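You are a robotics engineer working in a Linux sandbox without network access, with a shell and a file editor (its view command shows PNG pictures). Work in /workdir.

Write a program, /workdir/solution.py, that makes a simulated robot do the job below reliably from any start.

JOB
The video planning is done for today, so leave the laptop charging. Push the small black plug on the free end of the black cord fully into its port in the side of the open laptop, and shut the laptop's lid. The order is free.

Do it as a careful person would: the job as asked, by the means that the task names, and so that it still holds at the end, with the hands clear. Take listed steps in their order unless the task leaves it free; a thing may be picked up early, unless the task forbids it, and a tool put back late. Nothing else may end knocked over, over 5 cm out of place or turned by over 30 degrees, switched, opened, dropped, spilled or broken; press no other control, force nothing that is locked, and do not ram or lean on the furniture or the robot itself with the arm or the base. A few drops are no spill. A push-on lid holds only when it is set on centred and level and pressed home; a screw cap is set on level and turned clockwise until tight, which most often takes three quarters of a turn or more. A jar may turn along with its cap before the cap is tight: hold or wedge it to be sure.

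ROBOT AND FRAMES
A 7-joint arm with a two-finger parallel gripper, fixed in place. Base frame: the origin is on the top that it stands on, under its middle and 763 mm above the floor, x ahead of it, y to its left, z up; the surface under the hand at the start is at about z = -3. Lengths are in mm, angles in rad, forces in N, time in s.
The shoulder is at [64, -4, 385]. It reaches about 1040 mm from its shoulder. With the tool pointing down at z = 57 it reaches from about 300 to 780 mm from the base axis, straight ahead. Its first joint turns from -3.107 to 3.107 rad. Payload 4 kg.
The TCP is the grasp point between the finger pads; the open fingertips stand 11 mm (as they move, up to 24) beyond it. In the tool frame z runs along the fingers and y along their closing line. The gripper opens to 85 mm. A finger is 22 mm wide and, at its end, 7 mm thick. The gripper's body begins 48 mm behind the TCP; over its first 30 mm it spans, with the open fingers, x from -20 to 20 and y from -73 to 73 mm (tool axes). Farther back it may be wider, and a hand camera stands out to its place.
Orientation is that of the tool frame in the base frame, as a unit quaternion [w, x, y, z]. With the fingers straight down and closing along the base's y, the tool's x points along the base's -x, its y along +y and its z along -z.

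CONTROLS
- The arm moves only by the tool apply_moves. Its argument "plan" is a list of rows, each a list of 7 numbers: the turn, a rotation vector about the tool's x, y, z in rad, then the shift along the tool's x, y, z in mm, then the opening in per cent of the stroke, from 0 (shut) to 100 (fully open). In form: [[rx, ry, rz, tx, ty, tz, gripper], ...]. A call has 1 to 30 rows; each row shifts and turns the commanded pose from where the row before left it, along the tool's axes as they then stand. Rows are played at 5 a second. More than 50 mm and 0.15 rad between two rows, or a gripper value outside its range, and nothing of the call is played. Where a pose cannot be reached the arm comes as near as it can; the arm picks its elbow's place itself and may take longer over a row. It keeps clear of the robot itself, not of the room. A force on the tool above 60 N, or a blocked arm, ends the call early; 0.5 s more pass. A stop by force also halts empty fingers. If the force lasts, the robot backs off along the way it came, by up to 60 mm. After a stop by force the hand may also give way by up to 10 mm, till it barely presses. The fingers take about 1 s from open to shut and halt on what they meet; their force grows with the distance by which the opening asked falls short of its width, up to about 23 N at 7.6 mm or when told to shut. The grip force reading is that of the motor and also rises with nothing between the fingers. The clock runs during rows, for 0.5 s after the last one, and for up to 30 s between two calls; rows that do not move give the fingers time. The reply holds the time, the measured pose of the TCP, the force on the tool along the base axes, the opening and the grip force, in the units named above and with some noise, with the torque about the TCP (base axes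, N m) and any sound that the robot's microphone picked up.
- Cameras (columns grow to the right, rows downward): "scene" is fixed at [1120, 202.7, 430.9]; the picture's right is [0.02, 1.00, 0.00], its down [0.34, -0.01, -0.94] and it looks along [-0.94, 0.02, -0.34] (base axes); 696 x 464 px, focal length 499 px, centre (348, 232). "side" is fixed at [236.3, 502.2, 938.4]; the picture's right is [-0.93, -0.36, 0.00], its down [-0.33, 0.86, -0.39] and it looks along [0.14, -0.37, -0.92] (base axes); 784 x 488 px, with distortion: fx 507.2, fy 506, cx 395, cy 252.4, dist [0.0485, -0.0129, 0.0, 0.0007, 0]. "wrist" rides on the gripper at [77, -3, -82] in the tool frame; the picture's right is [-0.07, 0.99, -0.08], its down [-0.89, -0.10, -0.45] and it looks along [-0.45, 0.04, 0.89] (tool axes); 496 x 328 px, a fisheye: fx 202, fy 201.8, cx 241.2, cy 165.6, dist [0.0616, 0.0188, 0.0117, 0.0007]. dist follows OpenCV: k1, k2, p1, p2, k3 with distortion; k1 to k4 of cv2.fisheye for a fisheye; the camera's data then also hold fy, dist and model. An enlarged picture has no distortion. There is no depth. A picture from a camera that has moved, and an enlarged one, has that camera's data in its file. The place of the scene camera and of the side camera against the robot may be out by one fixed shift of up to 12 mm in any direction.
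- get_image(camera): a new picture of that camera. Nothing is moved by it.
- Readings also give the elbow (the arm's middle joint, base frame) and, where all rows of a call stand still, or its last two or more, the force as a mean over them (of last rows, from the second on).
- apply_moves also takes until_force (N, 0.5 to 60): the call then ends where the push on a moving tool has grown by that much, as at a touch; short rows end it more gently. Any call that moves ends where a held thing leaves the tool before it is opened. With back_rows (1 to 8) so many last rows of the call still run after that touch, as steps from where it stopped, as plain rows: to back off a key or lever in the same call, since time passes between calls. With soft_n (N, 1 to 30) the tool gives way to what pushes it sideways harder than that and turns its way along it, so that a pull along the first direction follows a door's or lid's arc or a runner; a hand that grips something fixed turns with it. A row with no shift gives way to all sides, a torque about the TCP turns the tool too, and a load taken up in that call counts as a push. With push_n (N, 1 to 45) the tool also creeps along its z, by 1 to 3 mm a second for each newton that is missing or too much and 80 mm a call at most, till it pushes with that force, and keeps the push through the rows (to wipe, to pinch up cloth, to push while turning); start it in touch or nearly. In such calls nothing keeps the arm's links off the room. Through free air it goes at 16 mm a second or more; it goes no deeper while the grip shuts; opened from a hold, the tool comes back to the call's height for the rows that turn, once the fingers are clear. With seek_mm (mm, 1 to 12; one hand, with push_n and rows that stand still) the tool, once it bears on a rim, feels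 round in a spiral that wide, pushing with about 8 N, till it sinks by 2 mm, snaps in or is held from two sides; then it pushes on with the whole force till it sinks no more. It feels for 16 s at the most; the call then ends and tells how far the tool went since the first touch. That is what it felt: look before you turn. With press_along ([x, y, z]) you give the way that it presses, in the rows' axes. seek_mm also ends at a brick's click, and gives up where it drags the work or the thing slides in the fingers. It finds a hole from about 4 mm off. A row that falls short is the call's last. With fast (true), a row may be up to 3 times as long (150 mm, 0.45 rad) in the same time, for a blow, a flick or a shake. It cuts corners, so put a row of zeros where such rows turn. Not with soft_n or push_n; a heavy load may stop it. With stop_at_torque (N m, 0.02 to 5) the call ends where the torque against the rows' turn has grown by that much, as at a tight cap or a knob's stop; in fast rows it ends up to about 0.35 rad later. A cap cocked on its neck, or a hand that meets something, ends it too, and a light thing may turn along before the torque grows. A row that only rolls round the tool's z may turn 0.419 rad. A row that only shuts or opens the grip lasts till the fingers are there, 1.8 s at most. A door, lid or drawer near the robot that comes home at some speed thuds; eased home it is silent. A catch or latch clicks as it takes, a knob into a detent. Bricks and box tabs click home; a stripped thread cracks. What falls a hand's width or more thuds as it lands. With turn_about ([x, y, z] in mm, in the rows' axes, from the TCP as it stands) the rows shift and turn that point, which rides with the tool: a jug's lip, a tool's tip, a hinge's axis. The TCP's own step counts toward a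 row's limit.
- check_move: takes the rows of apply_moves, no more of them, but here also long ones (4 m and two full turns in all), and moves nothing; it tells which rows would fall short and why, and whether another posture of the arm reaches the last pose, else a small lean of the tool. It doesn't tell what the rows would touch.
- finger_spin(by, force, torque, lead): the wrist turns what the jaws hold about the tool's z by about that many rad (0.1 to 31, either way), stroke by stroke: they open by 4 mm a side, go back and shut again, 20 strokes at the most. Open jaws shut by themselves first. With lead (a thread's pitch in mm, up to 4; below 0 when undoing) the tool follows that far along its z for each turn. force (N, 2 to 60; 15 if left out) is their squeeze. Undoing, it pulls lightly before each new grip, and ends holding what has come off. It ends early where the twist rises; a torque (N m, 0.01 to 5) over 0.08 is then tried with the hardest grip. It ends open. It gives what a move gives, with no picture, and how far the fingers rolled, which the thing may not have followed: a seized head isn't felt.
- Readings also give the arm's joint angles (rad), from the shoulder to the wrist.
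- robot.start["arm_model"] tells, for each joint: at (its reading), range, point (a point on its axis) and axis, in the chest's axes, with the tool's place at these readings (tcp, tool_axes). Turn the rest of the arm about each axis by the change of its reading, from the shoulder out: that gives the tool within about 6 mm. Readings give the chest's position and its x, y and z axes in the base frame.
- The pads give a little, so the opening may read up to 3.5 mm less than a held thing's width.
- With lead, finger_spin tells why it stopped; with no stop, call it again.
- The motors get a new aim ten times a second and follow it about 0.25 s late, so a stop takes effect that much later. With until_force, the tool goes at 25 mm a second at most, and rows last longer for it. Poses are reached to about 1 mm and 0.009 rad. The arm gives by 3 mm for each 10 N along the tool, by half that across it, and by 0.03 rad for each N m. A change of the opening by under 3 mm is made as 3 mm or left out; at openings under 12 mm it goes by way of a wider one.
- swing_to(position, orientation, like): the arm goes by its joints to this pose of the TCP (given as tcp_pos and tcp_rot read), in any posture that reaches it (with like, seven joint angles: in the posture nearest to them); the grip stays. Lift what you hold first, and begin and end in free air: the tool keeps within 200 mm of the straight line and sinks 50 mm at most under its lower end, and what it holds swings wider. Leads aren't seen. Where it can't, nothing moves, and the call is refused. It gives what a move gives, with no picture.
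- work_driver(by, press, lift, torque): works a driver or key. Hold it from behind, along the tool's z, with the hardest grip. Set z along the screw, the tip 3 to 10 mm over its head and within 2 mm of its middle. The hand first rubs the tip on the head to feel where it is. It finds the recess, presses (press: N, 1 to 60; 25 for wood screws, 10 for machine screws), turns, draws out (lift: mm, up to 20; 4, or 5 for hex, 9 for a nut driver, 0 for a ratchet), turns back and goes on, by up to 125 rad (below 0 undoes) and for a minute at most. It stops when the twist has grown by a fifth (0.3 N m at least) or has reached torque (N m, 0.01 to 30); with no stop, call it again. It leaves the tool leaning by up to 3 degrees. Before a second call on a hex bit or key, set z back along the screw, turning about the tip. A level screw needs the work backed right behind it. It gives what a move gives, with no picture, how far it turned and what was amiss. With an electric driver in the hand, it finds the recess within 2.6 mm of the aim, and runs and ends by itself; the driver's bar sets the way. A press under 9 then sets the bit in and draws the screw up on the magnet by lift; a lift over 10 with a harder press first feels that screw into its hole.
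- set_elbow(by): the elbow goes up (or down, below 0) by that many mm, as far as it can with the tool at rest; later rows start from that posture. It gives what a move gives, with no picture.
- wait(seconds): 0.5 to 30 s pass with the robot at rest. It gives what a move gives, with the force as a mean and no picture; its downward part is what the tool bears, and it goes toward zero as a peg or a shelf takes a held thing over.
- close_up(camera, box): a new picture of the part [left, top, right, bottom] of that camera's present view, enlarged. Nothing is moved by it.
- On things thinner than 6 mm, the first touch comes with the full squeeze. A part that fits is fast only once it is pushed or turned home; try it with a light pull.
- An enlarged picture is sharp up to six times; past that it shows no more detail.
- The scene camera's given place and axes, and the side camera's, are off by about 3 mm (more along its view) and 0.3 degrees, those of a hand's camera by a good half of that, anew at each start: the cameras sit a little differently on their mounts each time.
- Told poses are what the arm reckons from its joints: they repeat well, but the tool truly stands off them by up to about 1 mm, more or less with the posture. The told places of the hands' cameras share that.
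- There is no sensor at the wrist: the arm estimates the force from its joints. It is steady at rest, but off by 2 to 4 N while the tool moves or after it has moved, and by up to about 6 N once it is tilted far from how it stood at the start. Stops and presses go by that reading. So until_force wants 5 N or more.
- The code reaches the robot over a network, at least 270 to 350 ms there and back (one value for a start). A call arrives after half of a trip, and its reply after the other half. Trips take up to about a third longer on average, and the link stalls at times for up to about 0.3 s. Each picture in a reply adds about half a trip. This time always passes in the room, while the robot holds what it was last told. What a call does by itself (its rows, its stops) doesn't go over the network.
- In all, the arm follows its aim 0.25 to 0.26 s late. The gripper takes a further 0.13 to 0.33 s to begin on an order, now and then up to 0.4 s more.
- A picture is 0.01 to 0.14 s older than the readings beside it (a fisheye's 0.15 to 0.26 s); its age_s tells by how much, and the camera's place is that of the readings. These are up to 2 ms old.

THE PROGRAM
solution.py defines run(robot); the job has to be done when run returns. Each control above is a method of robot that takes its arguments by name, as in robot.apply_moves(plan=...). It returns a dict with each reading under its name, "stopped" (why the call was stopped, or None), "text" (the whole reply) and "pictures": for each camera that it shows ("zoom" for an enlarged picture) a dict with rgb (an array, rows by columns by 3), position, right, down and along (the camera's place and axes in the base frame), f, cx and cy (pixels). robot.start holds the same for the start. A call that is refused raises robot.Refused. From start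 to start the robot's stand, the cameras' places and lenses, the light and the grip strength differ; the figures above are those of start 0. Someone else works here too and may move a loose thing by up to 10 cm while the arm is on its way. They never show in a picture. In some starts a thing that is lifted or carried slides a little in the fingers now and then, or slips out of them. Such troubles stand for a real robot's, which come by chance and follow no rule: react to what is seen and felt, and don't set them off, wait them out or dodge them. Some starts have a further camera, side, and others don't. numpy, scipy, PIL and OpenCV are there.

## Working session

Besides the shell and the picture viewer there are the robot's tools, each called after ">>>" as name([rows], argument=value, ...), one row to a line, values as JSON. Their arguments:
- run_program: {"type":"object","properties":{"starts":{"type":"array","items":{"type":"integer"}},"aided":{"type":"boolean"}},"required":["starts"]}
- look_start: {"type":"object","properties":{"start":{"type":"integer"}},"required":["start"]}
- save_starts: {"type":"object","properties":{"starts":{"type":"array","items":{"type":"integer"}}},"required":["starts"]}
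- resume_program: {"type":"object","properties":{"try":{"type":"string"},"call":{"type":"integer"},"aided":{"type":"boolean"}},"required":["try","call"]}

Start 0 reads:
time_s: 0.0
tcp_pos: [468.4, -25.3, 346.1]
tcp_rot: [0.001, 0.0, 1.0, 0.002]
contact_force: [0.0, 0.0, 0.0]
wrist_torque: [0.0, 0.0, 0.0]
grip_width: 85.3
gripper_force: 0.0
joint angles: [0.84, 0.693, 1.543, 1.735, -0.705, 1.429, -2.327]
elbow: [251.1, 195.9, 703.9]
chest position: [-0.1, 0.1, 384.8]
chest axes: [[1.0, -0.0003, 0.0], [0.0003, 1.0, 0.0], [0.0, 0.0, 1.0]]
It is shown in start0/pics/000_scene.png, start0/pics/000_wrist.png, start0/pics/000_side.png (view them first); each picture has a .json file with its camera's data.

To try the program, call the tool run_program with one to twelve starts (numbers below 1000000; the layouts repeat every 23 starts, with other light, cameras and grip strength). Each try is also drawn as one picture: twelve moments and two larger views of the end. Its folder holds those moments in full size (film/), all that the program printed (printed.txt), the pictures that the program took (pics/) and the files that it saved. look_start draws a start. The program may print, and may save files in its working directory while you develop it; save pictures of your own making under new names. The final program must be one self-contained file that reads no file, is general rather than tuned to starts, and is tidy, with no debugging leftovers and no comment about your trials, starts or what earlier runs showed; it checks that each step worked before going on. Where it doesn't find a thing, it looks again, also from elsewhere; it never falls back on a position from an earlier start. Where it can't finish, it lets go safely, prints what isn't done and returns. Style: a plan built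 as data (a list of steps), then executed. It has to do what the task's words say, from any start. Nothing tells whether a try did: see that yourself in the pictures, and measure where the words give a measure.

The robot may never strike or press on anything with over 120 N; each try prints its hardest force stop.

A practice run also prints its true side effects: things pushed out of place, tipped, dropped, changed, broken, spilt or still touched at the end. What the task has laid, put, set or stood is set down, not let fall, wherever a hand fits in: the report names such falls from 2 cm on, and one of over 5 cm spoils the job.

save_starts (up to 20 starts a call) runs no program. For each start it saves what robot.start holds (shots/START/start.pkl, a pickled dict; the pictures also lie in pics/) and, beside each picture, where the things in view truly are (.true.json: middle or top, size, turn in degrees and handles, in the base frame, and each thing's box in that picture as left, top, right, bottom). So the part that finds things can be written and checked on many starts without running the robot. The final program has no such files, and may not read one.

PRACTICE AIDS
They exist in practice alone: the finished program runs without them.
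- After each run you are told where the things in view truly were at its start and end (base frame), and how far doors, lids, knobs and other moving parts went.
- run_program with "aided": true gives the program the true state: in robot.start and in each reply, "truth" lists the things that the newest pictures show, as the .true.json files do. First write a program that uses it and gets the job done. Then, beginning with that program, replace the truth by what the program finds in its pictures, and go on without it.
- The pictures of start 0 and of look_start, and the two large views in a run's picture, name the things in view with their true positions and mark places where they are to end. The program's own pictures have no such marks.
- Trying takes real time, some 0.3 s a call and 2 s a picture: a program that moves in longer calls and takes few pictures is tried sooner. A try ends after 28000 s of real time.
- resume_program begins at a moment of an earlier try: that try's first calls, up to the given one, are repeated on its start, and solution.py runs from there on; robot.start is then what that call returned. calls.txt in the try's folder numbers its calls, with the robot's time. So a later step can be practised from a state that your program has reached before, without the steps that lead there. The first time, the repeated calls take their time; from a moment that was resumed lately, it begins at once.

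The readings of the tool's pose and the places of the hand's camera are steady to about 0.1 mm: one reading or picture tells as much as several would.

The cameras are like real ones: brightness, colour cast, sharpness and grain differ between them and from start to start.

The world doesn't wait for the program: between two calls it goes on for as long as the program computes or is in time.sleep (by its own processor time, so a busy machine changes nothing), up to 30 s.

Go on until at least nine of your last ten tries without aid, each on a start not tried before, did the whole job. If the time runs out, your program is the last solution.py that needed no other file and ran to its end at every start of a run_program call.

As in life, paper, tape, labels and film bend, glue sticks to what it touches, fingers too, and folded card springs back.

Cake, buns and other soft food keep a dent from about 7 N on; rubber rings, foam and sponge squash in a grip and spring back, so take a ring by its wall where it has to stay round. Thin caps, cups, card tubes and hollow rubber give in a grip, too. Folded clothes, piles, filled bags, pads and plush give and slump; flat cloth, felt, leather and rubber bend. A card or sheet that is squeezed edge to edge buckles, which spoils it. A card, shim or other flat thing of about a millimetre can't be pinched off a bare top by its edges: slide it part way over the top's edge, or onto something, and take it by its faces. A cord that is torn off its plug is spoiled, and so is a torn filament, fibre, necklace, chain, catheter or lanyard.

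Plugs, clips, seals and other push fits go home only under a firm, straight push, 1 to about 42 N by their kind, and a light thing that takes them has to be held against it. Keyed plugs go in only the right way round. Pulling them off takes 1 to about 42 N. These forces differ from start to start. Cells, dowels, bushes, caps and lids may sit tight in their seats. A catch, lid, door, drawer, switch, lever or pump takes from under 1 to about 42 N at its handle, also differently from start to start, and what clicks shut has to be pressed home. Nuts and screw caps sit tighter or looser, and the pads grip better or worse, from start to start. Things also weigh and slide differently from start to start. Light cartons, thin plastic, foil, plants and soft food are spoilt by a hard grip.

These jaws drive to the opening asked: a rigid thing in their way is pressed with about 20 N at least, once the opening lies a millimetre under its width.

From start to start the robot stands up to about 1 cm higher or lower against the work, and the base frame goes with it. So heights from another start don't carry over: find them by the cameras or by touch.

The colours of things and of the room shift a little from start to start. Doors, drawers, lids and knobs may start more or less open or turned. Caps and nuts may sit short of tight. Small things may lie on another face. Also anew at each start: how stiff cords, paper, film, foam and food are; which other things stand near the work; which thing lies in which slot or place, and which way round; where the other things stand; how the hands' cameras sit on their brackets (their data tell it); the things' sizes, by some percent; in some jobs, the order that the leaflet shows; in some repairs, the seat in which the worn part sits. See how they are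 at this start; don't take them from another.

```bash
cd /workdir; ls -laR . | head -50; cat start0/pics/*.json; nproc; free -g
```

```text
.:
total 16
drwxr-xr-x  4 agent agent 4096 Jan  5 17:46 .
drwxr-xr-x 22 root  root  4096 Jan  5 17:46 ..
drwxr-xr-x  2 agent agent 4096 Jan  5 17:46 pics
drwxr-xr-x  3 agent agent 4096 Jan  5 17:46 start0

./pics:
total 8
drwxr-xr-x 2 agent agent 4096 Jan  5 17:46 .
drwxr-xr-x 4 agent agent 4096 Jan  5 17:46 ..

./start0:
total 12
drwxr-xr-x 3 agent agent 4096 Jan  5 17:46 .
drwxr-xr-x 4 agent agent 4096 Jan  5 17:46 ..
drwxr-xr-x 2 agent agent 4096 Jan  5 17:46 pics

./start0/pics:
total 1176
drwxr-xr-x 2 agent agent   4096 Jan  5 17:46 .
drwxr-xr-x 3 agent agent   4096 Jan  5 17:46 ..
-rw-r--r-- 1 agent agent    195 Jan  1  1970 000_scene.json
-rw-r--r-- 1 agent agent 461007 Jan  1  1970 000_scene.png
-rw-r--r-- 1 agent agent    270 Jan  1  1970 000_side.json
-rw-r--r-- 1 agent agent 482826 Jan  1  1970 000_side.png
-rw-r--r-- 1 agent agent    267 Jan  1  1970 000_wrist.json
-rw-r--r-- 1 agent agent 234188 Jan  1  1970 000_wrist.png
{"position": [1120.0, 202.7, 430.9], "right": [0.0219, 0.9998, 0.0], "down": [0.3352, -0.0074, -0.9421], "along": [-0.9419, 0.0207, -0.3353], "f": 499.3, "cx": 348.0, "cy": 232.0, "age_s": 0.024}{"position": [236.3, 502.2, 938.4], "right": [-0.932, -0.3626, 0.0], "down": [-0.3333, 0.8567, -0.3936], "along": [0.1427, -0.3668, -0.9193], "f": 507.2, "cx": 395.0, "cy": 252.4, "fy": 506.0, "dist": [0.0485, -0.0129, 0.0, 0.0007, 0], "model": "radial", "age_s": 0.018}{"position": [392.4, -29.6, 428.0], "right": [0.0718, 0.9942, 0.0796], "down": [0.8885, -0.1, 0.4479], "along": [0.4533, 0.0386, -0.8906], "f": 202.0, "cx": 241.2, "cy": 165.6, "fy": 201.8, "dist": [0.0616, 0.0188, 0.0117, 0.0007], "model": "fisheye",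 "age_s": 0.223}2
               total        used        free      shared  buff/cache   available
Mem:               3           0           3           0           0           3
Swap:              0           0           0
```

View /workdir/start0/pics/000_scene.png

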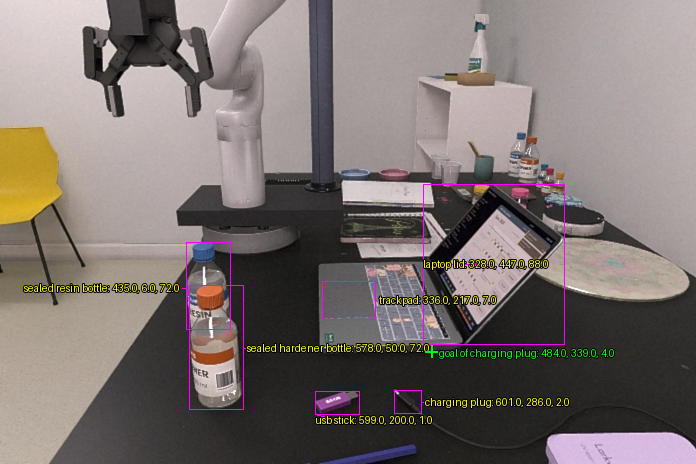

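View /workdir/start0/pics/000_wrist.png

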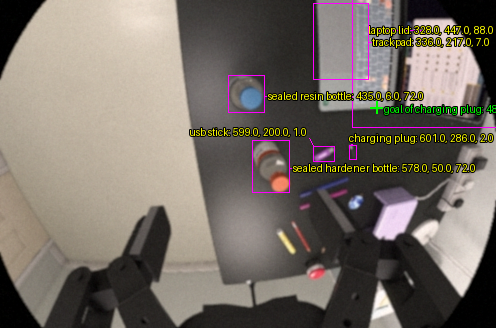

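View /workdir/start0/pics/000_side.png

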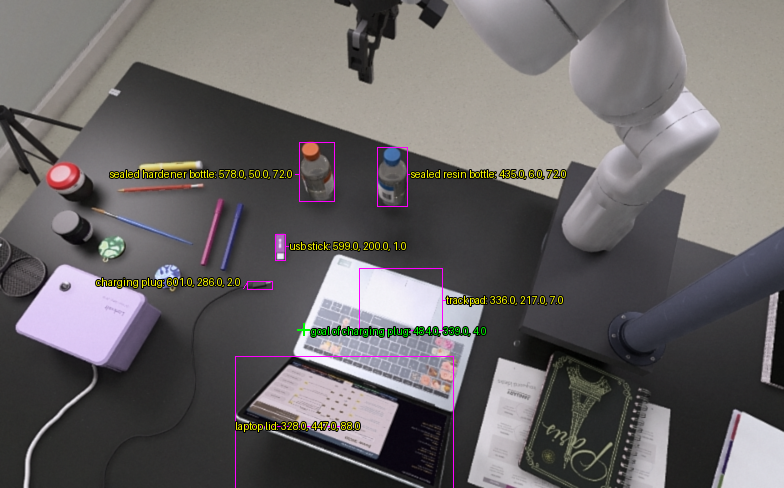

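>>> save_starts(starts=[0,1,2,3,4,5,6,7,8,9,10,11,12,13,14,15,16,17,18,19])

```text
shots/0: start.pkl, pics/000_scene.true.json, pics/000_wrist.true.json, pics/000_side.true.json
shots/1: start.pkl, pics/000_scene.true.json, pics/000_wrist.true.json, pics/000_side.true.json
shots/2: start.pkl, pics/000_scene.true.json, pics/000_wrist.true.json, pics/000_side.true.json
shots/3: start.pkl, pics/000_scene.true.json, pics/000_wrist.true.json, pics/000_side.true.json
shots/4: start.pkl, pics/000_scene.true.json, pics/000_wrist.true.json, pics/000_side.true.json
shots/5: start.pkl, pics/000_scene.true.json, pics/000_wrist.true.json, pics/000_side.true.json
shots/6: start.pkl, pics/000_scene.true.json, pics/000_wrist.true.json, pics/000_side.true.json
shots/7: start.pkl, pics/000_scene.true.json, pics/000_wrist.true.json, pics/000_side.true.json
shots/8: start.pkl, pics/000_scene.true.json, pics/000_wrist.true.json, pics/000_side.true.json
shots/9: start.pkl, pics/000_scene.true.json, pics/000_wrist.true.json, pics/000_side.true.json
shots/10: start.pkl, pics/000_scene.true.json, pics/000_wrist.true.json, pics/000_side.true.json
shots/11: start.pkl, pics/000_scene.true.json, pics/000_wrist.true.json, pics/000_side.true.json
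shots/12: start.pkl, pics/000_scene.true.json, pics/000_wrist.true.json, pics/000_side.true.json
shots/13: start.pkl, pics/000_scene.true.json, pics/000_wrist.true.json, pics/000_side.true.json
shots/14: start.pkl, pics/000_scene.true.json, pics/000_wrist.true.json, pics/000_side.true.json
shots/15: start.pkl, pics/000_scene.true.json, pics/000_wrist.true.json, pics/000_side.true.json
shots/16: start.pkl, pics/000_scene.true.json, pics/000_wrist.true.json, pics/000_side.true.json
shots/17: start.pkl, pics/000_scene.true.json, pics/000_wrist.true.json, pics/000_side.true.json
shots/18: start.pkl, pics/000_scene.true.json, pics/000_wrist.true.json, pics/000_side.true.json
shots/19: start.pkl, pics/000_scene.true.json, pics/000_wrist.true.json, pics/000_side.true.json
```

```bash
cd /workdir; ls -la shots/0 shots/0/pics; cat shots/0/pics/000_scene.true.json; echo; python3 -c "
import pickle
d=pickle.load(open('shots/0/start.pkl','rb'))
for k,v in d.items():
    if k!='pictures': print(k,':',v)
for k,v in d['pictures'].items(): print(k,{a:(b if a!='rgb' else b.shape) for a,b in v.items()})
"; python3 -c "import cv2,scipy,numpy,sys;print(cv2.__version__,scipy.__version__,numpy.__version__,sys.version)"; pip list 2>/dev/null
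```

```text
shots/0:
total 2560
drwxr-xr-x  3 agent agent    4096 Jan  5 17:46 .
drwxr-xr-x 22 agent agent    4096 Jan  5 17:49 ..
drwxr-xr-x  2 agent agent    4096 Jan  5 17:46 pics
-rw-r--r--  1 agent agent 2607965 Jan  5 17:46 start.pkl

shots/0/pics:
total 1204
drwxr-xr-x 2 agent agent   4096 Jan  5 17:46 .
drwxr-xr-x 3 agent agent   4096 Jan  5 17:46 ..
-rw-r--r-- 1 agent agent    195 Jan  1  1970 000_scene.json
-rw-r--r-- 1 agent agent 474976 Jan  1  1970 000_scene.png
-rw-r--r-- 1 agent agent   1146 Jan  1  1970 000_scene.true.json
-rw-r--r-- 1 agent agent    270 Jan  1  1970 000_side.json
-rw-r--r-- 1 agent agent 487365 Jan  1  1970 000_side.png
-rw-r--r-- 1 agent agent   1146 Jan  1  1970 000_side.true.json
-rw-r--r-- 1 agent agent    267 Jan  1  1970 000_wrist.json
-rw-r--r-- 1 agent agent 233870 Jan  1  1970 000_wrist.png
-rw-r--r-- 1 agent agent   1142 Jan  1  1970 000_wrist.true.json
{"time_s": 0.0, "things": [{"name": "charging plug", "centre": [601.0, 286.0, 2.0], "size": [11.0, 10.0, 46.0], "yaw": 122.0, "tilt": 90, "foot_top_z": [-3.0, 7.0], "box": [394, 390, 421, 413]}, {"name": "laptop lid", "centre": [328.0, 447.0, 88.0], "handles": [[326.0, 509.0, 169.0]], "moves": "turns", "axis": [-1.0, -0.04, 0.0], "pivot": [330.0, 379.0, 8.0], "now": 127.4, "shut_open": [0.0, 127.0], "box": [423, 184, 564, 344]}, {"name": "sealed resin bottle", "centre": [435.0, 6.0, 72.0], "size": [58.0, 58.0, 150.0], "yaw": 69.0, "tilt": 0, "foot_top_z": [-3.0, 147.0], "box": [186, 242, 230, 329]}, {"name": "sealed hardener bottle", "centre": [578.0, 50.0, 72.0], "size": [58.0, 58.0, 150.0], "yaw": 12.0, "tilt": 0, "foot_top_z": [-3.0, 147.0], "box": [189, 285, 243, 409]}, {"name": "usb stick", "centre": [599.0, 200.0, 1.0], "size": [18.0, 8.0, 54.0], "yaw": 26.0, "tilt": 90,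 "foot_top_z": [-3.0, 6.0], "box": [315, 391, 359, 414]}, {"name": "trackpad", "centre": [336.0, 217.0, 7.0], "handles": [[336.0, 217.0, 9.0]], "moves": "slides", "axis": [0.0, 0.0, -1.0], "now": -0.0, "shut_open": [0.0, 1.0], "box": [322, 281, 375, 319]}]}
stopped : None
text : time_s: 0.0
tcp_pos: [468.4, -25.3, 346.1]
tcp_rot: [0.001, 0.0, 1.0, 0.002]
contact_force: [0.0, 0.0, 0.0]
wrist_torque: [0.0, 0.0, 0.0]
grip_width: 85.3
gripper_force: 0.0
joint angles: [0.84, 0.693, 1.543, 1.735, -0.705, 1.429, -2.327]
elbow: [251.1, 195.9, 703.9]
chest position: [-0.1, 0.1, 384.8]
chest axes: [[1.0, -0.0003, 0.0], [0.0003, 1.0, 0.0], [0.0, 0.0, 1.0]]
time_s : 0.0
tcp_pos : [468.4, -25.3, 346.1]
tcp_rot : [0.001, 0.0, 1.0, 0.002]
contact_force : [0.0, 0.0, 0.0]
wrist_torque : [0.0, 0.0, 0.0]
grip_width : 85.3
gripper_force : 0.0
joint angles : [0.84, 0.693, 1.543, 1.735, -0.705, 1.429, -2.327]
elbow : [251.1, 195.9, 703.9]
chest position : [-0.1, 0.1, 384.8]
chest axes : [[1.0, -0.0003, 0.0], [0.0003, 1.0, 0.0], [0.0, 0.0, 1.0]]
arm_model : {'at': [0.8402, 0.69359, 1.54374, 1.73433, -0.70511, 1.42942, -2.326], 'range': [[-3.05433, 3.05433], [-2.19911, 2.19911], [-3.05433, 3.05433], [0.03491, 2.53073], [-3.05433, 3.05433], [-2.04204, 2.04204], [-3.05433, 3.05433]], 'point': [[60.0, 0.0, -128.3], [64.0, -3.6, 0.0], [158.5, 92.3, 161.8], [251.4, 196.2, 319.5], [396.0, 49.9, 285.8], [468.1, -26.3, 270.7], [468.4, -25.7, 103.3]], 'axis': [[0.0, 0.0, 1.0], [-0.7448, 0.6673, 0.0], [-0.4266, -0.4761, -0.769], [0.4928, 0.5906, -0.639], [-0.6788, 0.7204, 0.1422], [0.7281, 0.6855, 0.0032], [-0.0014, -0.0032, 1.0]], 'slides': [False, False, False, False, False, False, False], 'tcp': [468.6, -25.2, -38.8], 'tool_axes': [[-1.0, -0.0001, -0.0014], [-0.0001, 1.0, 0.0032], [0.0014, 0.0032, -1.0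]]}
scene {'position': array([1120. ,  202.7,  430.9]), 'right': array([0.0219, 0.9998, 0.    ]), 'down': array([ 0.3352, -0.0074, -0.9421]), 'along': array([-0.9419,  0.0207, -0.3353]), 'f': 499.3, 'cx': 348.0, 'cy': 232.0, 'age_s': 0.024, 'rgb': (464, 696, 3)}
wrist {'position': array([392.4, -29.6, 428. ]), 'right': array([0.0718, 0.9942, 0.0796]), 'down': array([ 0.8885, -0.1   ,  0.4479]), 'along': array([ 0.4533,  0.0386, -0.8906]), 'f': 202.0, 'cx': 241.2, 'cy': 165.6, 'fy': 201.8, 'dist': array([0.0616, 0.0188, 0.0117, 0.0007]), 'model': 'fisheye', 'age_s': 0.223, 'rgb': (328, 496, 3)}
side {'position': array([236.3, 502.2, 938.4]), 'right': array([-0.932 , -0.3626,  0.    ]), 'down': array([-0.3333,  0.8567, -0.3936]), 'along': array([ 0.1427, -0.3668, -0.9193]), 'f': 507.2, 'cx': 395.0, 'cy': 252.4, 'fy': 506.0, 'dist': array([ 0.0485, -0.0129,  0.    ,  0.0007,  0.    ]), 'model': 'radial', 'age_s': 0.018, 'rgb': (488, 784, 3)}
4.12.0 1.16.1 2.3.5 3.13.15 (main, Aug  5 2026, 12:25:43) [GCC 15.3.0]
```

>>> save_starts(starts=[20,21,22,23,24,25,26,27,28,29,30,31,32,33,34,35,36,37,38,39])

```text
shots/20: start.pkl, pics/000_scene.true.json, pics/000_wrist.true.json, pics/000_side.true.json
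shots/21: start.pkl, pics/000_scene.true.json, pics/000_wrist.true.json, pics/000_side.true.json
shots/22: start.pkl, pics/000_scene.true.json, pics/000_wrist.true.json, pics/000_side.true.json
shots/23: start.pkl, pics/000_scene.true.json, pics/000_wrist.true.json, pics/000_side.true.json
shots/24: start.pkl, pics/000_scene.true.json, pics/000_wrist.true.json, pics/000_side.true.json
shots/25: start.pkl, pics/000_scene.true.json, pics/000_wrist.true.json, pics/000_side.true.json
shots/26: start.pkl, pics/000_scene.true.json, pics/000_wrist.true.json, pics/000_side.true.json
shots/27: start.pkl, pics/000_scene.true.json, pics/000_wrist.true.json, pics/000_side.true.json
shots/28: start.pkl, pics/000_scene.true.json, pics/000_wrist.true.json, pics/000_side.true.json
shots/29: start.pkl, pics/000_scene.true.json, pics/000_wrist.true.json, pics/000_side.true.json
shots/30: start.pkl, pics/000_scene.true.json, pics/000_wrist.true.json, pics/000_side.true.json
shots/31: start.pkl, pics/000_scene.true.json, pics/000_wrist.true.json, pics/000_side.true.json
shots/32: start.pkl, pics/000_scene.true.json, pics/000_wrist.true.json, pics/000_side.true.json
shots/33: start.pkl, pics/000_scene.true.json, pics/000_wrist.true.json, pics/000_side.true.json
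shots/34: start.pkl, pics/000_scene.true.json, pics/000_wrist.true.json, pics/000_side.true.json
shots/35: start.pkl, pics/000_scene.true.json, pics/000_wrist.true.json, pics/000_side.true.json
shots/36: start.pkl, pics/000_scene.true.json, pics/000_wrist.true.json, pics/000_side.true.json
shots/37: start.pkl, pics/000_scene.true.json, pics/000_wrist.true.json, pics/000_side.true.json
shots/38: start.pkl, pics/000_scene.true.json, pics/000_wrist.true.json, pics/000_side.true.json
shots/39: start.pkl, pics/000_scene.true.json, pics/000_wrist.true.json, pics/000_side.true.json
```

```bash
cd /workdir; mkdir -p dev; cat > dev/summ.py <<'E'
import pickle,json,glob,numpy as np,cv2
for s in range(40):
    d=pickle.load(open(f'shots/{s}/start.pkl','rb'))
    T={}
    for f in glob.glob(f'shots/{s}/pics/*.true.json'):
        for t in json.load(open(f))['things']: T[t['name']]=t
    p=T['charging plug'];l=T['laptop lid']
    print(s,list(d['pictures']),d['tcp_pos'],'plug',p['centre'],p['size'],p['yaw'],'lid',l['pivot'],l['axis'],l['now'],l['handles'],[ (k[:12],v['centre']) for k,v in T.items() if k not in('charging plug','laptop lid','trackpad')])
for cam in ['scene','side','wrist']:
  for k in range(2):
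    ims=[]
    for s in range(12*k,12*k+12):
        d=pickle.load(open(f'shots/{s}/start.pkl','rb'))
        im=cv2.resize(d['pictures'][cam]['rgb'],(640,420))[:,:,::-1].copy()
        cv2.putText(im,str(s),(10,30),0,1,(0,0,255),2); ims.append(im)
    cv2.imwrite(f'dev/m_{cam}{k}.png',np.vstack([np.hstack(ims[i:i+3]) for i in range(0,12,3)]))
E
python3 dev/summ.py
```

```text
0 ['scene', 'wrist', 'side'] [468.4, -25.3, 346.1] plug [601.0, 286.0, 2.0] [11.0, 10.0, 46.0] 122.0 lid [330.0, 379.0, 8.0] [-1.0, -0.04, 0.0] 127.4 [[326.0, 509.0, 169.0]] [('sealed resin', [435.0, 6.0, 72.0]), ('sealed harde', [578.0, 50.0, 72.0]), ('usb stick', [599.0, 200.0, 1.0])]
1 ['scene', 'wrist', 'side'] [448.9, 200.0, 372.7] plug [633.0, 260.0, -4.0] [11.0, 10.0, 46.0] 56.0 lid [387.0, 312.0, 2.0] [-0.99, 0.11, 0.0] 127.4 [[401.0, 442.0, 163.0]] [('delete key', [446.0, 198.0, 2.0]), ('left arrow k', [464.0, 196.0, 2.0]), ('full stop ke', [443.0, 217.0, 2.0]), ('slash key', [462.0, 214.0, 2.0]), ('right alt ke', [424.0, 200.0, 2.0]), ('comma key', [424.0, 219.0, 2.0]), ('semicolon ke', [454.0, 234.0, 2.0]), ('up arrow key', [484.0, 198.0, 2.0]), ('down arrow k', [483.0, 189.0, 2.0]), ('l key', [436.0, 236.0, 2.0]), ('quote key', [473.0, 232.0, 2.0]), ('right shift ', [492.0, 211.0, 2.0]), ('m key', [405.0, 221.0, 2.0]), ('k key', [417.0, 238.0, 2.0])]
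2 ['scene', 'wrist', 'side'] [484.0, 248.4, 375.6] plug [577.0, 321.0, -4.0] [11.0, 10.0, 46.0] 82.0 lid [307.0, 369.0, 2.0] [-1.0, 0.01, 0.0] 127.4 [[309.0, 500.0, 164.0]] [('right arrow ', [434.0, 261.0, 3.0]), ('right shift ', [423.0, 279.0, 3.0]), ('down arrow k', [415.0, 257.0, 3.0]), ('up arrow key', [415.0, 265.0, 3.0]), ('enter key', [428.0, 298.0, 3.0]), ('backslash ke', [435.0, 316.0, 3.0]), ('left arrow k', [396.0, 261.0, 3.0]), ('right bracke', [416.0, 316.0, 3.0]), ('quote key', [402.0, 298.0, 3.0]), ('slash key', [392.0, 280.0, 3.0]), ('backspace ke', [430.0, 335.0, 3.0]), ('delete key', [377.0, 261.0, 3.0]), ('left bracket', [397.0, 317.0, 3.0]), ('power key', [435.0, 349.0, 3.0])]
3 ['scene', 'wrist', 'side'] [543.2, 16.3, 356.9] plug [581.0, 336.0, -1.0] [11.0, 10.0, 46.0] 45.0 lid [313.0, 361.0, 4.0] [-1.0, -0.02, 0.0] 127.4 [[311.0, 492.0, 166.0]] [('sealed harde', [460.0, 13.0, 69.0]), ('lid', [722.0, 181.0, 0.0]), ('usb stick', [609.0, 246.0, -2.0]), ('right arrow ', [444.0, 257.0, 5.0]), ('felt pen', [656.0, 234.0, -1.0]), ('down arrow k', [425.0, 252.0, 5.0]), ('up arrow key', [425.0, 261.0, 5.0]), ('left arrow k', [406.0, 256.0, 5.0])]
4 ['scene', 'wrist', 'side'] [488.3, -27.0, 420.2] plug [547.0, 328.0, 3.0] [11.0, 10.0, 46.0] 72.0 lid [305.0, 358.0, 8.0] [-1.0, -0.05, 0.0] 127.4 [[299.0, 488.0, 170.0]] [('lid', [347.0, -4.0, 141.0]), ('sealed harde', [577.0, 40.0, 73.0]), ('resin bottle', [347.0, -4.0, 72.0])]
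5 ['scene', 'wrist', 'side'] [292.1, 412.9, 347.6] plug [619.0, 283.0, 2.0] [11.0, 10.0, 46.0] 133.0 lid [345.0, 345.0, 8.0] [-1.0, 0.06, 0.0] 123.4 [[352.0, 464.0, 178.0]] [('page back ke', [282.0, 330.0, 9.0]), ('page forward', [301.0, 328.0, 9.0]), ('bright key', [263.0, 331.0, 9.0]), ('save key', [320.0, 327.0, 9.0]), ('dim key', [244.0, 332.0, 9.0]), ('four key', [291.0, 315.0, 9.0]), ('backup key', [339.0, 326.0, 9.0]), ('three key', [272.0, 316.0, 9.0]), ('five key', [310.0, 314.0, 9.0]), ('two key', [253.0, 317.0, 9.0]), ('six key', [329.0, 313.0, 9.0]), ('escape key', [221.0, 333.0, 9.0]), ('eject key', [358.0, 325.0, 9.0]), ('one key', [234.0, 318.0, 9.0])]
6 ['scene', 'wrist', 'side'] [459.3, 290.8, 362.1] plug [593.0, 323.0, 3.0] [11.0, 10.0, 46.0] 101.0 lid [332.0, 344.0, 8.0] [-1.0, -0.03, 0.0] 127.4 [[328.0, 474.0, 170.0]] [('backslash ke', [462.0, 296.0, 9.0]), ('enter key', [455.0, 277.0, 9.0]), ('right bracke', [443.0, 295.0, 9.0]), ('backspace ke', [456.0, 314.0, 9.0]), ('right shift ', [451.0, 258.0, 9.0]), ('quote key', [429.0, 276.0, 9.0]), ('equals key', [433.0, 313.0, 9.0]), ('left bracket', [424.0, 294.0, 9.0]), ('power key', [461.0, 328.0, 9.0]), ('volume up ke', [442.0, 328.0, 9.0]), ('up arrow key', [444.0, 244.0, 9.0]), ('minus key', [414.0, 313.0, 9.0]), ('right arrow ', [463.0, 240.0, 9.0]), ('volume down ', [423.0, 327.0, 9.0])]
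7 ['scene', 'wrist', 'side'] [454.3, -122.3, 417.2] plug [611.0, 203.0, 3.0] [11.0, 10.0, 46.0] 70.0 lid [364.0, 318.0, 9.0] [-1.0, 0.06, 0.0] 127.4 [[372.0, 448.0, 171.0]] [('sealed resin', [461.0, -12.0, 73.0]), ('pen pot', [647.0, -54.0, 48.0])]
8 ['scene', 'wrist', 'side'] [324.6, 379.7, 398.9] plug [569.0, 384.0, -1.0] [11.0, 10.0, 46.0] 146.0 lid [278.0, 387.0, 4.0] [-1.0, -0.06, 0.0] 127.4 [[270.0, 517.0, 166.0]] [('mark key', [331.0, 371.0, 5.0]), ('play key', [312.0, 370.0, 5.0]), ('nine key', [323.0, 356.0, 5.0]), ('mute key', [350.0, 372.0, 5.0]), ('zero key', [342.0, 357.0, 5.0]), ('eight key', [304.0, 355.0, 5.0]), ('eject key', [293.0, 368.0, 5.0]), ('minus key', [361.0, 358.0, 5.0]), ('o key', [333.0, 338.0, 5.0]), ('i key', [314.0, 337.0, 5.0]), ('volume down ', [369.0, 373.0, 5.0]), ('seven key', [285.0, 354.0, 5.0]), ('p key', [352.0, 339.0, 5.0]), ('backup key', [274.0, 367.0, 5.0])]
9 ['scene', 'wrist', 'side'] [488.4, 238.6, 395.2] plug [632.0, 238.0, -3.0] [11.0, 10.0, 46.0] 87.0 lid [362.0, 302.0, 3.0] [-0.98, 0.18, 0.0] 120.0 [[382.0, 409.0, 180.0]] [('backspace ke', [478.0, 247.0, 4.0]), ('backslash ke', [479.0, 228.0, 4.0]), ('power key', [485.0, 260.0, 4.0]), ('right bracke', [460.0, 231.0, 4.0]), ('enter key', [469.0, 211.0, 4.0]), ('volume up ke', [466.0, 263.0, 4.0]), ('equals key', [454.0, 251.0, 4.0]), ('left bracket', [442.0, 235.0, 4.0]), ('volume down ', [447.0, 267.0, 4.0]), ('quote key', [443.0, 216.0, 4.0]), ('right shift ', [461.0, 194.0, 4.0]), ('minus key', [436.0, 255.0, 4.0]), ('p key', [423.0, 238.0, 4.0]), ('semicolon ke', [424.0, 219.0, 4.0])]
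10 ['scene', 'wrist', 'side'] [154.1, 433.9, 418.5] plug [606.0, 331.0, 3.0] [11.0, 10.0, 46.0] 153.0 lid [304.0, 390.0, 9.0] [-1.0, -0.04, 0.0] 127.4 [[300.0, 520.0, 171.0]] [('escape key', [182.0, 367.0, 10.0]), ('dim key', [205.0, 367.0, 10.0]), ('backtick key', [177.0, 352.0, 10.0]), ('one key', [196.0, 353.0, 10.0]), ('bright key', [224.0, 368.0, 10.0]), ('two key', [215.0, 354.0, 10.0]), ('tab key', [183.0, 334.0, 10.0]), ('page back ke', [243.0, 369.0, 10.0]), ('q key', [207.0, 335.0, 10.0]), ('three key', [234.0, 354.0, 10.0]), ('w key', [226.0, 336.0, 10.0]), ('caps lock ke', [186.0, 316.0, 10.0]), ('page forward', [262.0, 369.0, 10.0]), ('four key', [253.0, 355.0, 10.0])]
11 ['scene', 'wrist', 'side'] [417.1, 115.9, 375.1] plug [623.0, 295.0, 4.0] [11.0, 10.0, 46.0] 127.0 lid [359.0, 341.0, 10.0] [-0.99, -0.13, 0.0] 121.2 [[344.0, 452.0, 184.0]] [('sealed resin', [624.0, 46.0, 74.0]), ('right alt ke', [422.0, 241.0, 11.0]), ('space key', [364.0, 233.0, 11.0]), ('delete key', [444.0, 244.0, 11.0]), ('left arrow k', [462.0, 246.0, 11.0]), ('m key', [399.0, 256.0, 11.0]), ('n key', [380.0, 254.0, 11.0]), ('comma key', [418.0, 259.0, 11.0]), ('down arrow k', [482.0, 244.0, 11.0]), ('laptop', [372.0, 238.0, 5.0]), ('b key', [361.0, 251.0, 11.0]), ('full stop ke', [436.0, 261.0, 11.0]), ('up arrow key', [481.0, 253.0, 11.0])]
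12 ['scene', 'wrist', 'side'] [457.7, 44.7, 432.0] plug [627.0, 328.0, 3.0] [11.0, 10.0, 46.0] 109.0 lid [365.0, 349.0, 8.0] [-1.0, -0.01, 0.0] 127.4 [[364.0, 479.0, 170.0]] [('sealed harde', [611.0, 66.0, 73.0])]
13 ['scene', 'wrist', 'side'] [166.7, 386.7, 378.0] plug [659.0, 224.0, -4.0] [11.0, 10.0, 46.0] 77.0 lid [371.0, 317.0, 2.0] [-1.0, 0.06, 0.0] 120.5 [[378.0, 427.0, 178.0]] [('escape key', [247.0, 305.0, 3.0]), ('backtick key', [241.0, 291.0, 3.0]), ('dim key', [271.0, 303.0, 3.0]), ('one key', [260.0, 290.0, 3.0]), ('tab key', [245.0, 272.0, 3.0]), ('bright key', [290.0, 302.0, 3.0]), ('two key', [279.0, 289.0, 3.0]), ('q key', [269.0, 271.0, 3.0]), ('caps lock ke', [246.0, 254.0, 3.0]), ('three key', [298.0, 288.0, 3.0]), ('page back ke', [309.0, 301.0, 3.0]), ('w key', [288.0, 270.0, 3.0]), ('a key', [272.0, 252.0, 3.0]), ('left shift k', [250.0, 235.0, 3.0])]
14 ['scene', 'wrist', 'side'] [123.6, 442.9, 380.9] plug [630.0, 281.0, 3.0] [11.0, 10.0, 46.0] 88.0 lid [344.0, 314.0, 8.0] [-1.0, 0.01, 0.0] 127.4 [[345.0, 444.0, 170.0]] [('lid', [-35.0, 613.0, 55.0]), ('escape key', [220.0, 296.0, 9.0]), ('backtick key', [215.0, 282.0, 9.0]), ('dim key', [244.0, 296.0, 9.0]), ('february cal', [-5.0, 328.0, -2.0]), ('one key', [234.0, 282.0, 9.0]), ('january cale', [-12.0, 323.0, -1.0]), ('paris notebo', [-15.0, 289.0, 12.0]), ('bright key', [263.0, 295.0, 9.0]), ('tab key', [220.0, 263.0, 9.0]), ('two key', [253.0, 281.0, 9.0]), ('green glitte', [-35.0, 613.0, 28.0]), ('q key', [243.0, 263.0, 9.0]), ('page back ke', [282.0, 295.0, 9.0])]
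15 ['scene', 'wrist', 'side'] [36.5, 374.2, 432.0] plug [590.0, 341.0, 4.0] [11.0, 10.0, 46.0] 104.0 lid [298.0, 382.0, 9.0] [-1.0, -0.06, 0.0] 123.4 [[291.0, 500.0, 179.0]] [('paris notebo', [-64.0, 303.0, 13.0]), ('backtick key', [172.0, 340.0, 10.0]), ('escape key', [176.0, 355.0, 10.0]), ('february cal', [-61.0, 343.0, -1.0]), ('january cale', [-67.0, 337.0, -1.0]), ('paris notebo', [-75.0, 303.0, 8.0]), ('tab key', [178.0, 322.0, 10.0])]
16 ['scene', 'wrist', 'side'] [401.4, 156.7, 375.5] plug [589.0, 233.0, 0.0] [11.0, 10.0, 46.0] 123.0 lid [352.0, 334.0, 6.0] [-1.0, -0.03, 0.0] 127.4 [[348.0, 465.0, 168.0]] [('right alt ke', [405.0, 229.0, 7.0]), ('delete key', [427.0, 230.0, 7.0]), ('left arrow k', [446.0, 230.0, 7.0]), ('space key', [346.0, 227.0, 7.0]), ('comma key', [402.0, 247.0, 7.0]), ('m key', [384.0, 247.0, 7.0]), ('full stop ke', [421.0, 248.0, 7.0]), ('down arrow k', [465.0, 226.0, 7.0]), ('n key', [365.0, 246.0, 7.0]), ('slash key', [440.0, 249.0, 7.0]), ('up arrow key', [465.0, 235.0, 7.0]), ('b key', [346.0, 245.0, 7.0]), ('k key', [392.0, 265.0, 7.0])]
17 ['scene', 'wrist', 'side'] [511.4, 167.0, 352.1] plug [632.0, 329.0, -3.0] [11.0, 10.0, 46.0] 124.0 lid [360.0, 353.0, 2.0] [-1.0, 0.01, 0.0] 123.6 [[361.0, 472.0, 172.0]] [('right arrow ', [487.0, 244.0, 3.0]), ('down arrow k', [467.0, 240.0, 3.0]), ('up arrow key', [468.0, 248.0, 3.0]), ('left arrow k', [449.0, 244.0, 3.0]), ('right shift ', [475.0, 262.0, 3.0]), ('delete key', [430.0, 244.0, 3.0]), ('slash key', [444.0, 263.0, 3.0]), ('enter key', [480.0, 281.0, 3.0]), ('quote key', [454.0, 281.0, 3.0]), ('full stop ke', [425.0, 263.0, 3.0]), ('right alt ke', [408.0, 245.0, 3.0]), ('backslash ke', [487.0, 299.0, 3.0]), ('semicolon ke', [435.0, 281.0, 3.0]), ('right bracke', [468.0, 299.0, 3.0])]
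18 ['scene', 'wrist', 'side'] [401.8, 366.0, 411.7] plug [644.0, 273.0, 0.0] [11.0, 10.0, 46.0] 106.0 lid [388.0, 311.0, 5.0] [-1.0, -0.04, 0.0] 127.4 [[383.0, 441.0, 167.0]] [('eject key', [403.0, 292.0, 6.0]), ('play key', [422.0, 293.0, 6.0]), ('backup key', [384.0, 291.0, 6.0]), ('mark key', [441.0, 294.0, 6.0]), ('save key', [365.0, 290.0, 6.0]), ('eight key', [413.0, 278.0, 6.0]), ('seven key', [394.0, 278.0, 6.0]), ('nine key', [432.0, 279.0, 6.0]), ('mute key', [460.0, 294.0, 6.0]), ('six key', [375.0, 277.0, 6.0]), ('page forward', [346.0, 290.0, 6.0]), ('zero key', [451.0, 280.0, 6.0]), ('five key', [356.0, 276.0, 6.0]), ('volume down ', [479.0, 295.0, 6.0])]
19 ['scene', 'wrist', 'side'] [252.2, 384.1, 356.3] plug [613.0, 238.0, -1.0] [11.0, 10.0, 46.0] 123.0 lid [374.0, 337.0, 5.0] [-1.0, -0.04, 0.0] 127.4 [[370.0, 468.0, 167.0]] [('escape key', [252.0, 314.0, 6.0]), ('dim key', [275.0, 315.0, 6.0]), ('bright key', [294.0, 315.0, 6.0]), ('backtick key', [247.0, 300.0, 6.0]), ('one key', [266.0, 300.0, 6.0]), ('two key', [285.0, 301.0, 6.0]), ('page back ke', [313.0, 316.0, 6.0]), ('three key', [304.0, 302.0, 6.0]), ('tab key', [253.0, 281.0, 6.0]), ('page forward', [332.0, 317.0, 6.0]), ('q key', [277.0, 282.0, 6.0]), ('four key', [323.0, 302.0, 6.0]), ('w key', [296.0, 283.0, 6.0]), ('e key', [315.0, 283.0, 6.0])]
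20 ['scene', 'wrist', 'side'] [459.9, 9.1, 429.3] plug [639.0, 293.0, -2.0] [11.0, 10.0, 46.0] 104.0 lid [358.0, 355.0, 4.0] [-1.0, -0.06, 0.0] 121.3 [[352.0, 467.0, 178.0]] [('sealed resin', [404.0, -10.0, 68.0])]
21 ['scene', 'wrist', 'side'] [267.9, 373.3, 404.7] plug [651.0, 268.0, -2.0] [11.0, 10.0, 46.0] 60.0 lid [361.0, 341.0, 3.0] [-1.0, -0.03, 0.0] 117.6 [[358.0, 442.0, 185.0]] [('dim key', [262.0, 318.0, 4.0]), ('bright key', [281.0, 319.0, 4.0]), ('page back ke', [300.0, 320.0, 4.0]), ('escape key', [238.0, 318.0, 4.0]), ('two key', [272.0, 305.0, 4.0]), ('one key', [253.0, 304.0, 4.0]), ('three key', [291.0, 305.0, 4.0]), ('page forward', [319.0, 320.0, 4.0]), ('backtick key', [234.0, 304.0, 4.0]), ('four key', [310.0, 306.0, 4.0]), ('q key', [263.0, 286.0, 4.0]), ('save key', [338.0, 321.0, 4.0]), ('w key', [282.0, 287.0, 4.0]), ('five key', [329.0, 306.0, 4.0])]
22 ['scene', 'wrist', 'side'] [135.6, 439.4, 416.7] plug [677.0, 298.0, 2.0] [11.0, 10.0, 46.0] 94.0 lid [389.0, 319.0, 8.0] [-1.0, 0.07, 0.0] 123.8 [[397.0, 438.0, 178.0]] [('lid', [-75.0, 590.0, 55.0]), ('february cal', [35.0, 323.0, -2.0]), ('escape key', [264.0, 309.0, 9.0]), ('paris notebo', [26.0, 284.0, 11.0]), ('green glitte', [28.0, 622.0, 27.0]), ('january cale', [28.0, 319.0, -2.0]), ('backtick key', [258.0, 295.0, 9.0])]
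23 ['scene', 'wrist', 'side'] [233.4, 406.0, 388.4] plug [600.0, 286.0, 2.0] [11.0, 10.0, 46.0] 123.0 lid [330.0, 379.0, 8.0] [-1.0, -0.04, 0.0] 127.4 [[325.0, 509.0, 169.0]] [('dim key', [231.0, 356.0, 8.0]), ('bright key', [250.0, 357.0, 8.0]), ('escape key', [207.0, 355.0, 8.0]), ('page back ke', [269.0, 358.0, 8.0]), ('two key', [241.0, 343.0, 8.0]), ('one key', [222.0, 342.0, 8.0]), ('three key', [260.0, 343.0, 8.0]), ('backtick key', [203.0, 341.0, 8.0]), ('page forward', [288.0, 358.0, 8.0]), ('four key', [279.0, 344.0, 8.0]), ('q key', [232.0, 324.0, 8.0]), ('w key', [251.0, 324.0, 8.0]), ('tab key', [209.0, 323.0, 8.0]), ('save key', [307.0, 359.0, 8.0])]
24 ['scene', 'wrist', 'side'] [147.2, 399.0, 341.3] plug [633.0, 260.0, -4.0] [11.0, 10.0, 46.0] 57.0 lid [387.0, 312.0, 2.0] [-0.99, 0.11, 0.0] 127.4 [[401.0, 442.0, 163.0]] [('escape key', [262.0, 307.0, 2.0]), ('backtick key', [256.0, 293.0, 2.0]), ('one key', [274.0, 291.0, 2.0]), ('tab key', [258.0, 275.0, 2.0]), ('february cal', [26.0, 324.0, -9.0]), ('dim key', [286.0, 304.0, 2.0]), ('paris notebo', [16.0, 286.0, 5.0]), ('january cale', [19.0, 320.0, -8.0]), ('caps lock ke', [259.0, 256.0, 2.0]), ('two key', [293.0, 289.0, 2.0]), ('bright key', [304.0, 302.0, 2.0]), ('q key', [282.0, 272.0, 2.0]), ('paris notebo', [5.0, 287.0, 1.0]), ('left shift k', [261.0, 237.0, 2.0])]
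25 ['scene', 'wrist', 'side'] [173.4, 416.8, 363.2] plug [577.0, 321.0, -4.0] [11.0, 10.0, 46.0] 83.0 lid [307.0, 369.0, 2.0] [-1.0, 0.01, 0.0] 127.4 [[309.0, 500.0, 164.0]] [('escape key', [184.0, 351.0, 3.0]), ('dim key', [207.0, 351.0, 3.0]), ('backtick key', [179.0, 337.0, 3.0]), ('one key', [198.0, 337.0, 3.0]), ('bright key', [226.0, 351.0, 3.0]), ('two key', [217.0, 337.0, 3.0]), ('page back ke', [245.0, 351.0, 3.0]), ('tab key', [183.0, 319.0, 3.0]), ('three key', [236.0, 337.0, 3.0]), ('q key', [207.0, 319.0, 3.0]), ('w key', [226.0, 318.0, 3.0]), ('page forward', [264.0, 351.0, 3.0]), ('four key', [255.0, 337.0, 3.0]), ('caps lock ke', [185.0, 300.0, 3.0])]
26 ['scene', 'wrist', 'side'] [150.6, 434.6, 343.8] plug [584.0, 336.0, -1.0] [11.0, 10.0, 46.0] 38.0 lid [313.0, 361.0, 4.0] [-1.0, -0.02, 0.0] 127.4 [[311.0, 492.0, 166.0]] [('escape key', [190.0, 339.0, 5.0]), ('dim key', [214.0, 340.0, 5.0]), ('backtick key', [186.0, 325.0, 5.0]), ('one key', [205.0, 326.0, 5.0]), ('bright key', [233.0, 340.0, 5.0]), ('two key', [224.0, 326.0, 5.0]), ('tab key', [191.0, 307.0, 5.0]), ('page back ke', [252.0, 341.0, 5.0]), ('three key', [243.0, 327.0, 5.0]), ('q key', [215.0, 307.0, 5.0]), ('w key', [234.0, 308.0, 5.0]), ('caps lock ke', [194.0, 289.0, 5.0]), ('page forward', [271.0, 341.0, 5.0]), ('four key', [262.0, 327.0, 5.0])]
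27 ['scene', 'wrist', 'side'] [456.0, 57.0, 417.4] plug [545.0, 327.0, 3.0] [11.0, 10.0, 46.0] 75.0 lid [305.0, 358.0, 8.0] [-1.0, -0.05, 0.0] 127.4 [[299.0, 488.0, 170.0]] [('lid', [347.0, -4.0, 141.0]), ('sealed harde', [577.0, 40.0, 73.0]), ('resin bottle', [347.0, -4.0, 72.0])]
28 ['scene', 'wrist', 'side'] [308.5, 397.8, 346.3] plug [619.0, 283.0, 2.0] [11.0, 10.0, 46.0] 132.0 lid [345.0, 345.0, 8.0] [-1.0, 0.06, 0.0] 123.4 [[352.0, 464.0, 178.0]] [('page forward', [301.0, 328.0, 9.0]), ('save key', [320.0, 327.0, 9.0]), ('page back ke', [282.0, 330.0, 9.0]), ('backup key', [339.0, 326.0, 9.0]), ('bright key', [263.0, 331.0, 9.0]), ('five key', [310.0, 314.0, 9.0]), ('four key', [291.0, 315.0, 9.0]), ('six key', [329.0, 313.0, 9.0]), ('eject key', [358.0, 325.0, 9.0]), ('three key', [272.0, 316.0, 9.0]), ('dim key', [244.0, 332.0, 9.0]), ('seven key', [348.0, 312.0, 9.0]), ('two key', [253.0, 317.0, 9.0]), ('play key', [377.0, 324.0, 9.0])]
29 ['scene', 'wrist', 'side'] [441.2, 317.5, 363.1] plug [593.0, 323.0, 3.0] [11.0, 10.0, 46.0] 101.0 lid [332.0, 344.0, 8.0] [-1.0, -0.03, 0.0] 127.4 [[328.0, 474.0, 170.0]] [('equals key', [433.0, 313.0, 9.0]), ('volume up ke', [442.0, 328.0, 9.0]), ('backspace ke', [456.0, 314.0, 9.0]), ('volume down ', [423.0, 327.0, 9.0]), ('right bracke', [443.0, 295.0, 9.0]), ('power key', [461.0, 328.0, 9.0]), ('minus key', [414.0, 313.0, 9.0]), ('left bracket', [424.0, 294.0, 9.0]), ('backslash ke', [462.0, 296.0, 9.0]), ('mute key', [404.0, 327.0, 9.0]), ('enter key', [455.0, 277.0, 9.0]), ('quote key', [429.0, 276.0, 9.0]), ('p key', [405.0, 294.0, 9.0]), ('zero key', [395.0, 312.0, 9.0])]
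30 ['scene', 'wrist', 'side'] [486.9, 241.2, 373.7] plug [611.0, 203.0, 3.0] [11.0, 10.0, 46.0] 71.0 lid [364.0, 318.0, 9.0] [-1.0, 0.06, 0.0] 127.4 [[372.0, 448.0, 171.0]] [('enter key', [481.0, 241.0, 10.0]), ('backslash ke', [489.0, 259.0, 10.0]), ('right shift ', [475.0, 223.0, 10.0]), ('right bracke', [470.0, 260.0, 10.0]), ('quote key', [455.0, 243.0, 10.0]), ('backspace ke', [485.0, 278.0, 10.0]), ('right arrow ', [486.0, 204.0, 10.0]), ('up arrow key', [467.0, 209.0, 10.0]), ('left bracket', [451.0, 261.0, 10.0]), ('down arrow k', [467.0, 200.0, 10.0]), ('equals key', [462.0, 279.0, 10.0]), ('slash key', [444.0, 225.0, 10.0]), ('power key', [491.0, 291.0, 10.0]), ('semicolon ke', [436.0, 244.0, 10.0])]
31 ['scene', 'wrist', 'side'] [538.3, 73.3, 349.1] plug [567.0, 384.0, -1.0] [11.0, 10.0, 46.0] 143.0 lid [278.0, 387.0, 4.0] [-1.0, -0.06, 0.0] 127.4 [[270.0, 517.0, 166.0]] [('pen pot', [598.0, 160.0, 43.0]), ('usb stick', [512.0, 239.0, -2.0]), ('lid', [714.0, 227.0, 0.0]), ('felt pen', [698.0, 285.0, -1.0]), ('right arrow ', [413.0, 287.0, 5.0]), ('down arrow k', [394.0, 282.0, 5.0]), ('up arrow key', [393.0, 291.0, 5.0]), ('left arrow k', [375.0, 285.0, 5.0]), ('right shift ', [400.0, 305.0, 5.0]), ('delete key', [356.0, 284.0, 5.0]), ('enter key', [403.0, 324.0, 5.0]), ('slash key', [369.0, 303.0, 5.0])]
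32 ['scene', 'wrist', 'side'] [304.7, 411.7, 361.5] plug [633.0, 238.0, -3.0] [11.0, 10.0, 46.0] 85.0 lid [362.0, 302.0, 3.0] [-0.98, 0.18, 0.0] 120.0 [[382.0, 409.0, 180.0]] [('bright key', [279.0, 298.0, 4.0]), ('page back ke', [298.0, 294.0, 4.0]), ('dim key', [261.0, 301.0, 4.0]), ('page forward', [317.0, 291.0, 4.0]), ('escape key', [237.0, 306.0, 4.0]), ('save key', [335.0, 287.0, 4.0]), ('three key', [286.0, 282.0, 4.0]), ('two key', [267.0, 286.0, 4.0]), ('four key', [305.0, 279.0, 4.0]), ('one key', [249.0, 289.0, 4.0]), ('backup key', [354.0, 284.0, 4.0]), ('five key', [324.0, 275.0, 4.0]), ('backtick key', [230.0, 293.0, 4.0]), ('six key', [342.0, 272.0, 4.0])]
33 ['scene', 'wrist', 'side'] [552.6, 170.4, 399.8] plug [606.0, 331.0, 3.0] [11.0, 10.0, 46.0] 153.0 lid [304.0, 390.0, 9.0] [-1.0, -0.04, 0.0] 127.4 [[300.0, 520.0, 171.0]] [('sealed harde', [473.0, 15.0, 73.0]), ('usb stick', [587.0, 197.0, 3.0]), ('right arrow ', [436.0, 288.0, 10.0]), ('lid', [740.0, 221.0, 5.0]), ('down arrow k', [418.0, 283.0, 10.0]), ('up arrow key', [417.0, 291.0, 10.0]), ('right shift ', [424.0, 306.0, 10.0]), ('left arrow k', [398.0, 286.0, 10.0]), ('felt pen', [687.0, 285.0, 3.0]), ('enter key', [428.0, 324.0, 10.0]), ('delete key', [379.0, 286.0, 10.0]), ('slash key', [393.0, 305.0, 10.0]), ('backslash ke', [434.0, 343.0, 10.0])]
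34 ['scene', 'wrist', 'side'] [309.7, 340.2, 387.8] plug [623.0, 295.0, 4.0] [11.0, 10.0, 46.0] 126.0 lid [359.0, 341.0, 10.0] [-0.99, -0.13, 0.0] 121.2 [[344.0, 452.0, 184.0]] [('page forward', [319.0, 316.0, 11.0]), ('page back ke', [300.0, 313.0, 11.0]), ('save key', [338.0, 318.0, 11.0]), ('four key', [312.0, 301.0, 11.0]), ('bright key', [282.0, 311.0, 11.0]), ('five key', [330.0, 303.0, 11.0]), ('three key', [293.0, 298.0, 11.0]), ('backup key', [357.0, 321.0, 11.0]), ('six key', [349.0, 306.0, 11.0]), ('dim key', [263.0, 308.0, 11.0]), ('two key', [274.0, 296.0, 11.0]), ('r key', [323.0, 284.0, 11.0]), ('e key', [305.0, 281.0, 11.0]), ('t key', [342.0, 286.0, 11.0])]
35 ['scene', 'wrist', 'side'] [540.8, -52.8, 361.5] plug [627.0, 328.0, 3.0] [11.0, 10.0, 46.0] 109.0 lid [365.0, 349.0, 8.0] [-1.0, -0.01, 0.0] 127.4 [[364.0, 479.0, 170.0]] [('sealed harde', [334.0, -11.0, 73.0]), ('usb stick', [658.0, 141.0, 2.0])]
36 ['scene', 'wrist', 'side'] [379.6, 313.3, 340.7] plug [658.0, 225.0, -4.0] [11.0, 10.0, 46.0] 79.0 lid [371.0, 317.0, 2.0] [-1.0, 0.06, 0.0] 120.5 [[378.0, 427.0, 178.0]] [('eject key', [384.0, 297.0, 3.0]), ('backup key', [365.0, 298.0, 3.0]), ('play key', [403.0, 296.0, 3.0]), ('seven key', [374.0, 283.0, 3.0]), ('eight key', [393.0, 282.0, 3.0]), ('save key', [346.0, 299.0, 3.0]), ('six key', [355.0, 284.0, 3.0]), ('nine key', [412.0, 281.0, 3.0]), ('mark key', [422.0, 295.0, 3.0]), ('u key', [382.0, 264.0, 3.0]), ('y key', [364.0, 266.0, 3.0]), ('five key', [336.0, 286.0, 3.0]), ('page forward', [328.0, 300.0, 3.0]), ('i key', [401.0, 263.0, 3.0])]
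37 ['scene', 'wrist', 'side'] [168.9, 427.9, 370.9] plug [633.0, 279.0, 3.0] [11.0, 10.0, 46.0] 83.0 lid [344.0, 314.0, 8.0] [-1.0, 0.01, 0.0] 127.4 [[345.0, 444.0, 170.0]] [('escape key', [220.0, 296.0, 9.0]), ('dim key', [244.0, 295.0, 9.0]), ('backtick key', [215.0, 282.0, 9.0]), ('one key', [234.0, 282.0, 9.0]), ('bright key', [263.0, 295.0, 9.0]), ('two key', [253.0, 281.0, 9.0]), ('tab key', [220.0, 263.0, 9.0]), ('page back ke', [282.0, 295.0, 9.0]), ('three key', [272.0, 281.0, 9.0]), ('q key', [243.0, 263.0, 9.0]), ('page forward', [301.0, 295.0, 9.0]), ('w key', [262.0, 263.0, 9.0]), ('caps lock ke', [222.0, 245.0, 9.0]), ('four key', [291.0, 281.0, 9.0])]
38 ['scene', 'wrist', 'side'] [543.2, -28.4, 369.4] plug [590.0, 341.0, 4.0] [11.0, 10.0, 46.0] 102.0 lid [298.0, 382.0, 9.0] [-1.0, -0.06, 0.0] 123.4 [[291.0, 500.0, 179.0]] [('lid', [690.0, 178.0, 5.0]), ('resin bottle', [381.0, 14.0, 73.0]), ('usb stick', [576.0, 194.0, 3.0])]
39 ['scene', 'wrist', 'side'] [293.8, 353.3, 430.2] plug [589.0, 233.0, 0.0] [11.0, 10.0, 46.0] 123.0 lid [352.0, 334.0, 6.0] [-1.0, -0.03, 0.0] 127.4 [[348.0, 465.0, 168.0]] [('page back ke', [291.0, 313.0, 7.0]), ('page forward', [310.0, 314.0, 7.0]), ('bright key', [272.0, 312.0, 7.0]), ('save key', [329.0, 314.0, 7.0]), ('four key', [301.0, 299.0, 7.0]), ('three key', [282.0, 299.0, 7.0]), ('dim key', [253.0, 312.0, 7.0]), ('five key', [320.0, 300.0, 7.0]), ('two key', [263.0, 298.0, 7.0]), ('backup key', [348.0, 315.0, 7.0]), ('six key', [339.0, 300.0, 7.0]), ('e key', [292.0, 280.0, 7.0]), ('r key', [311.0, 281.0, 7.0]), ('one key', [244.0, 297.0, 7.0])]
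```

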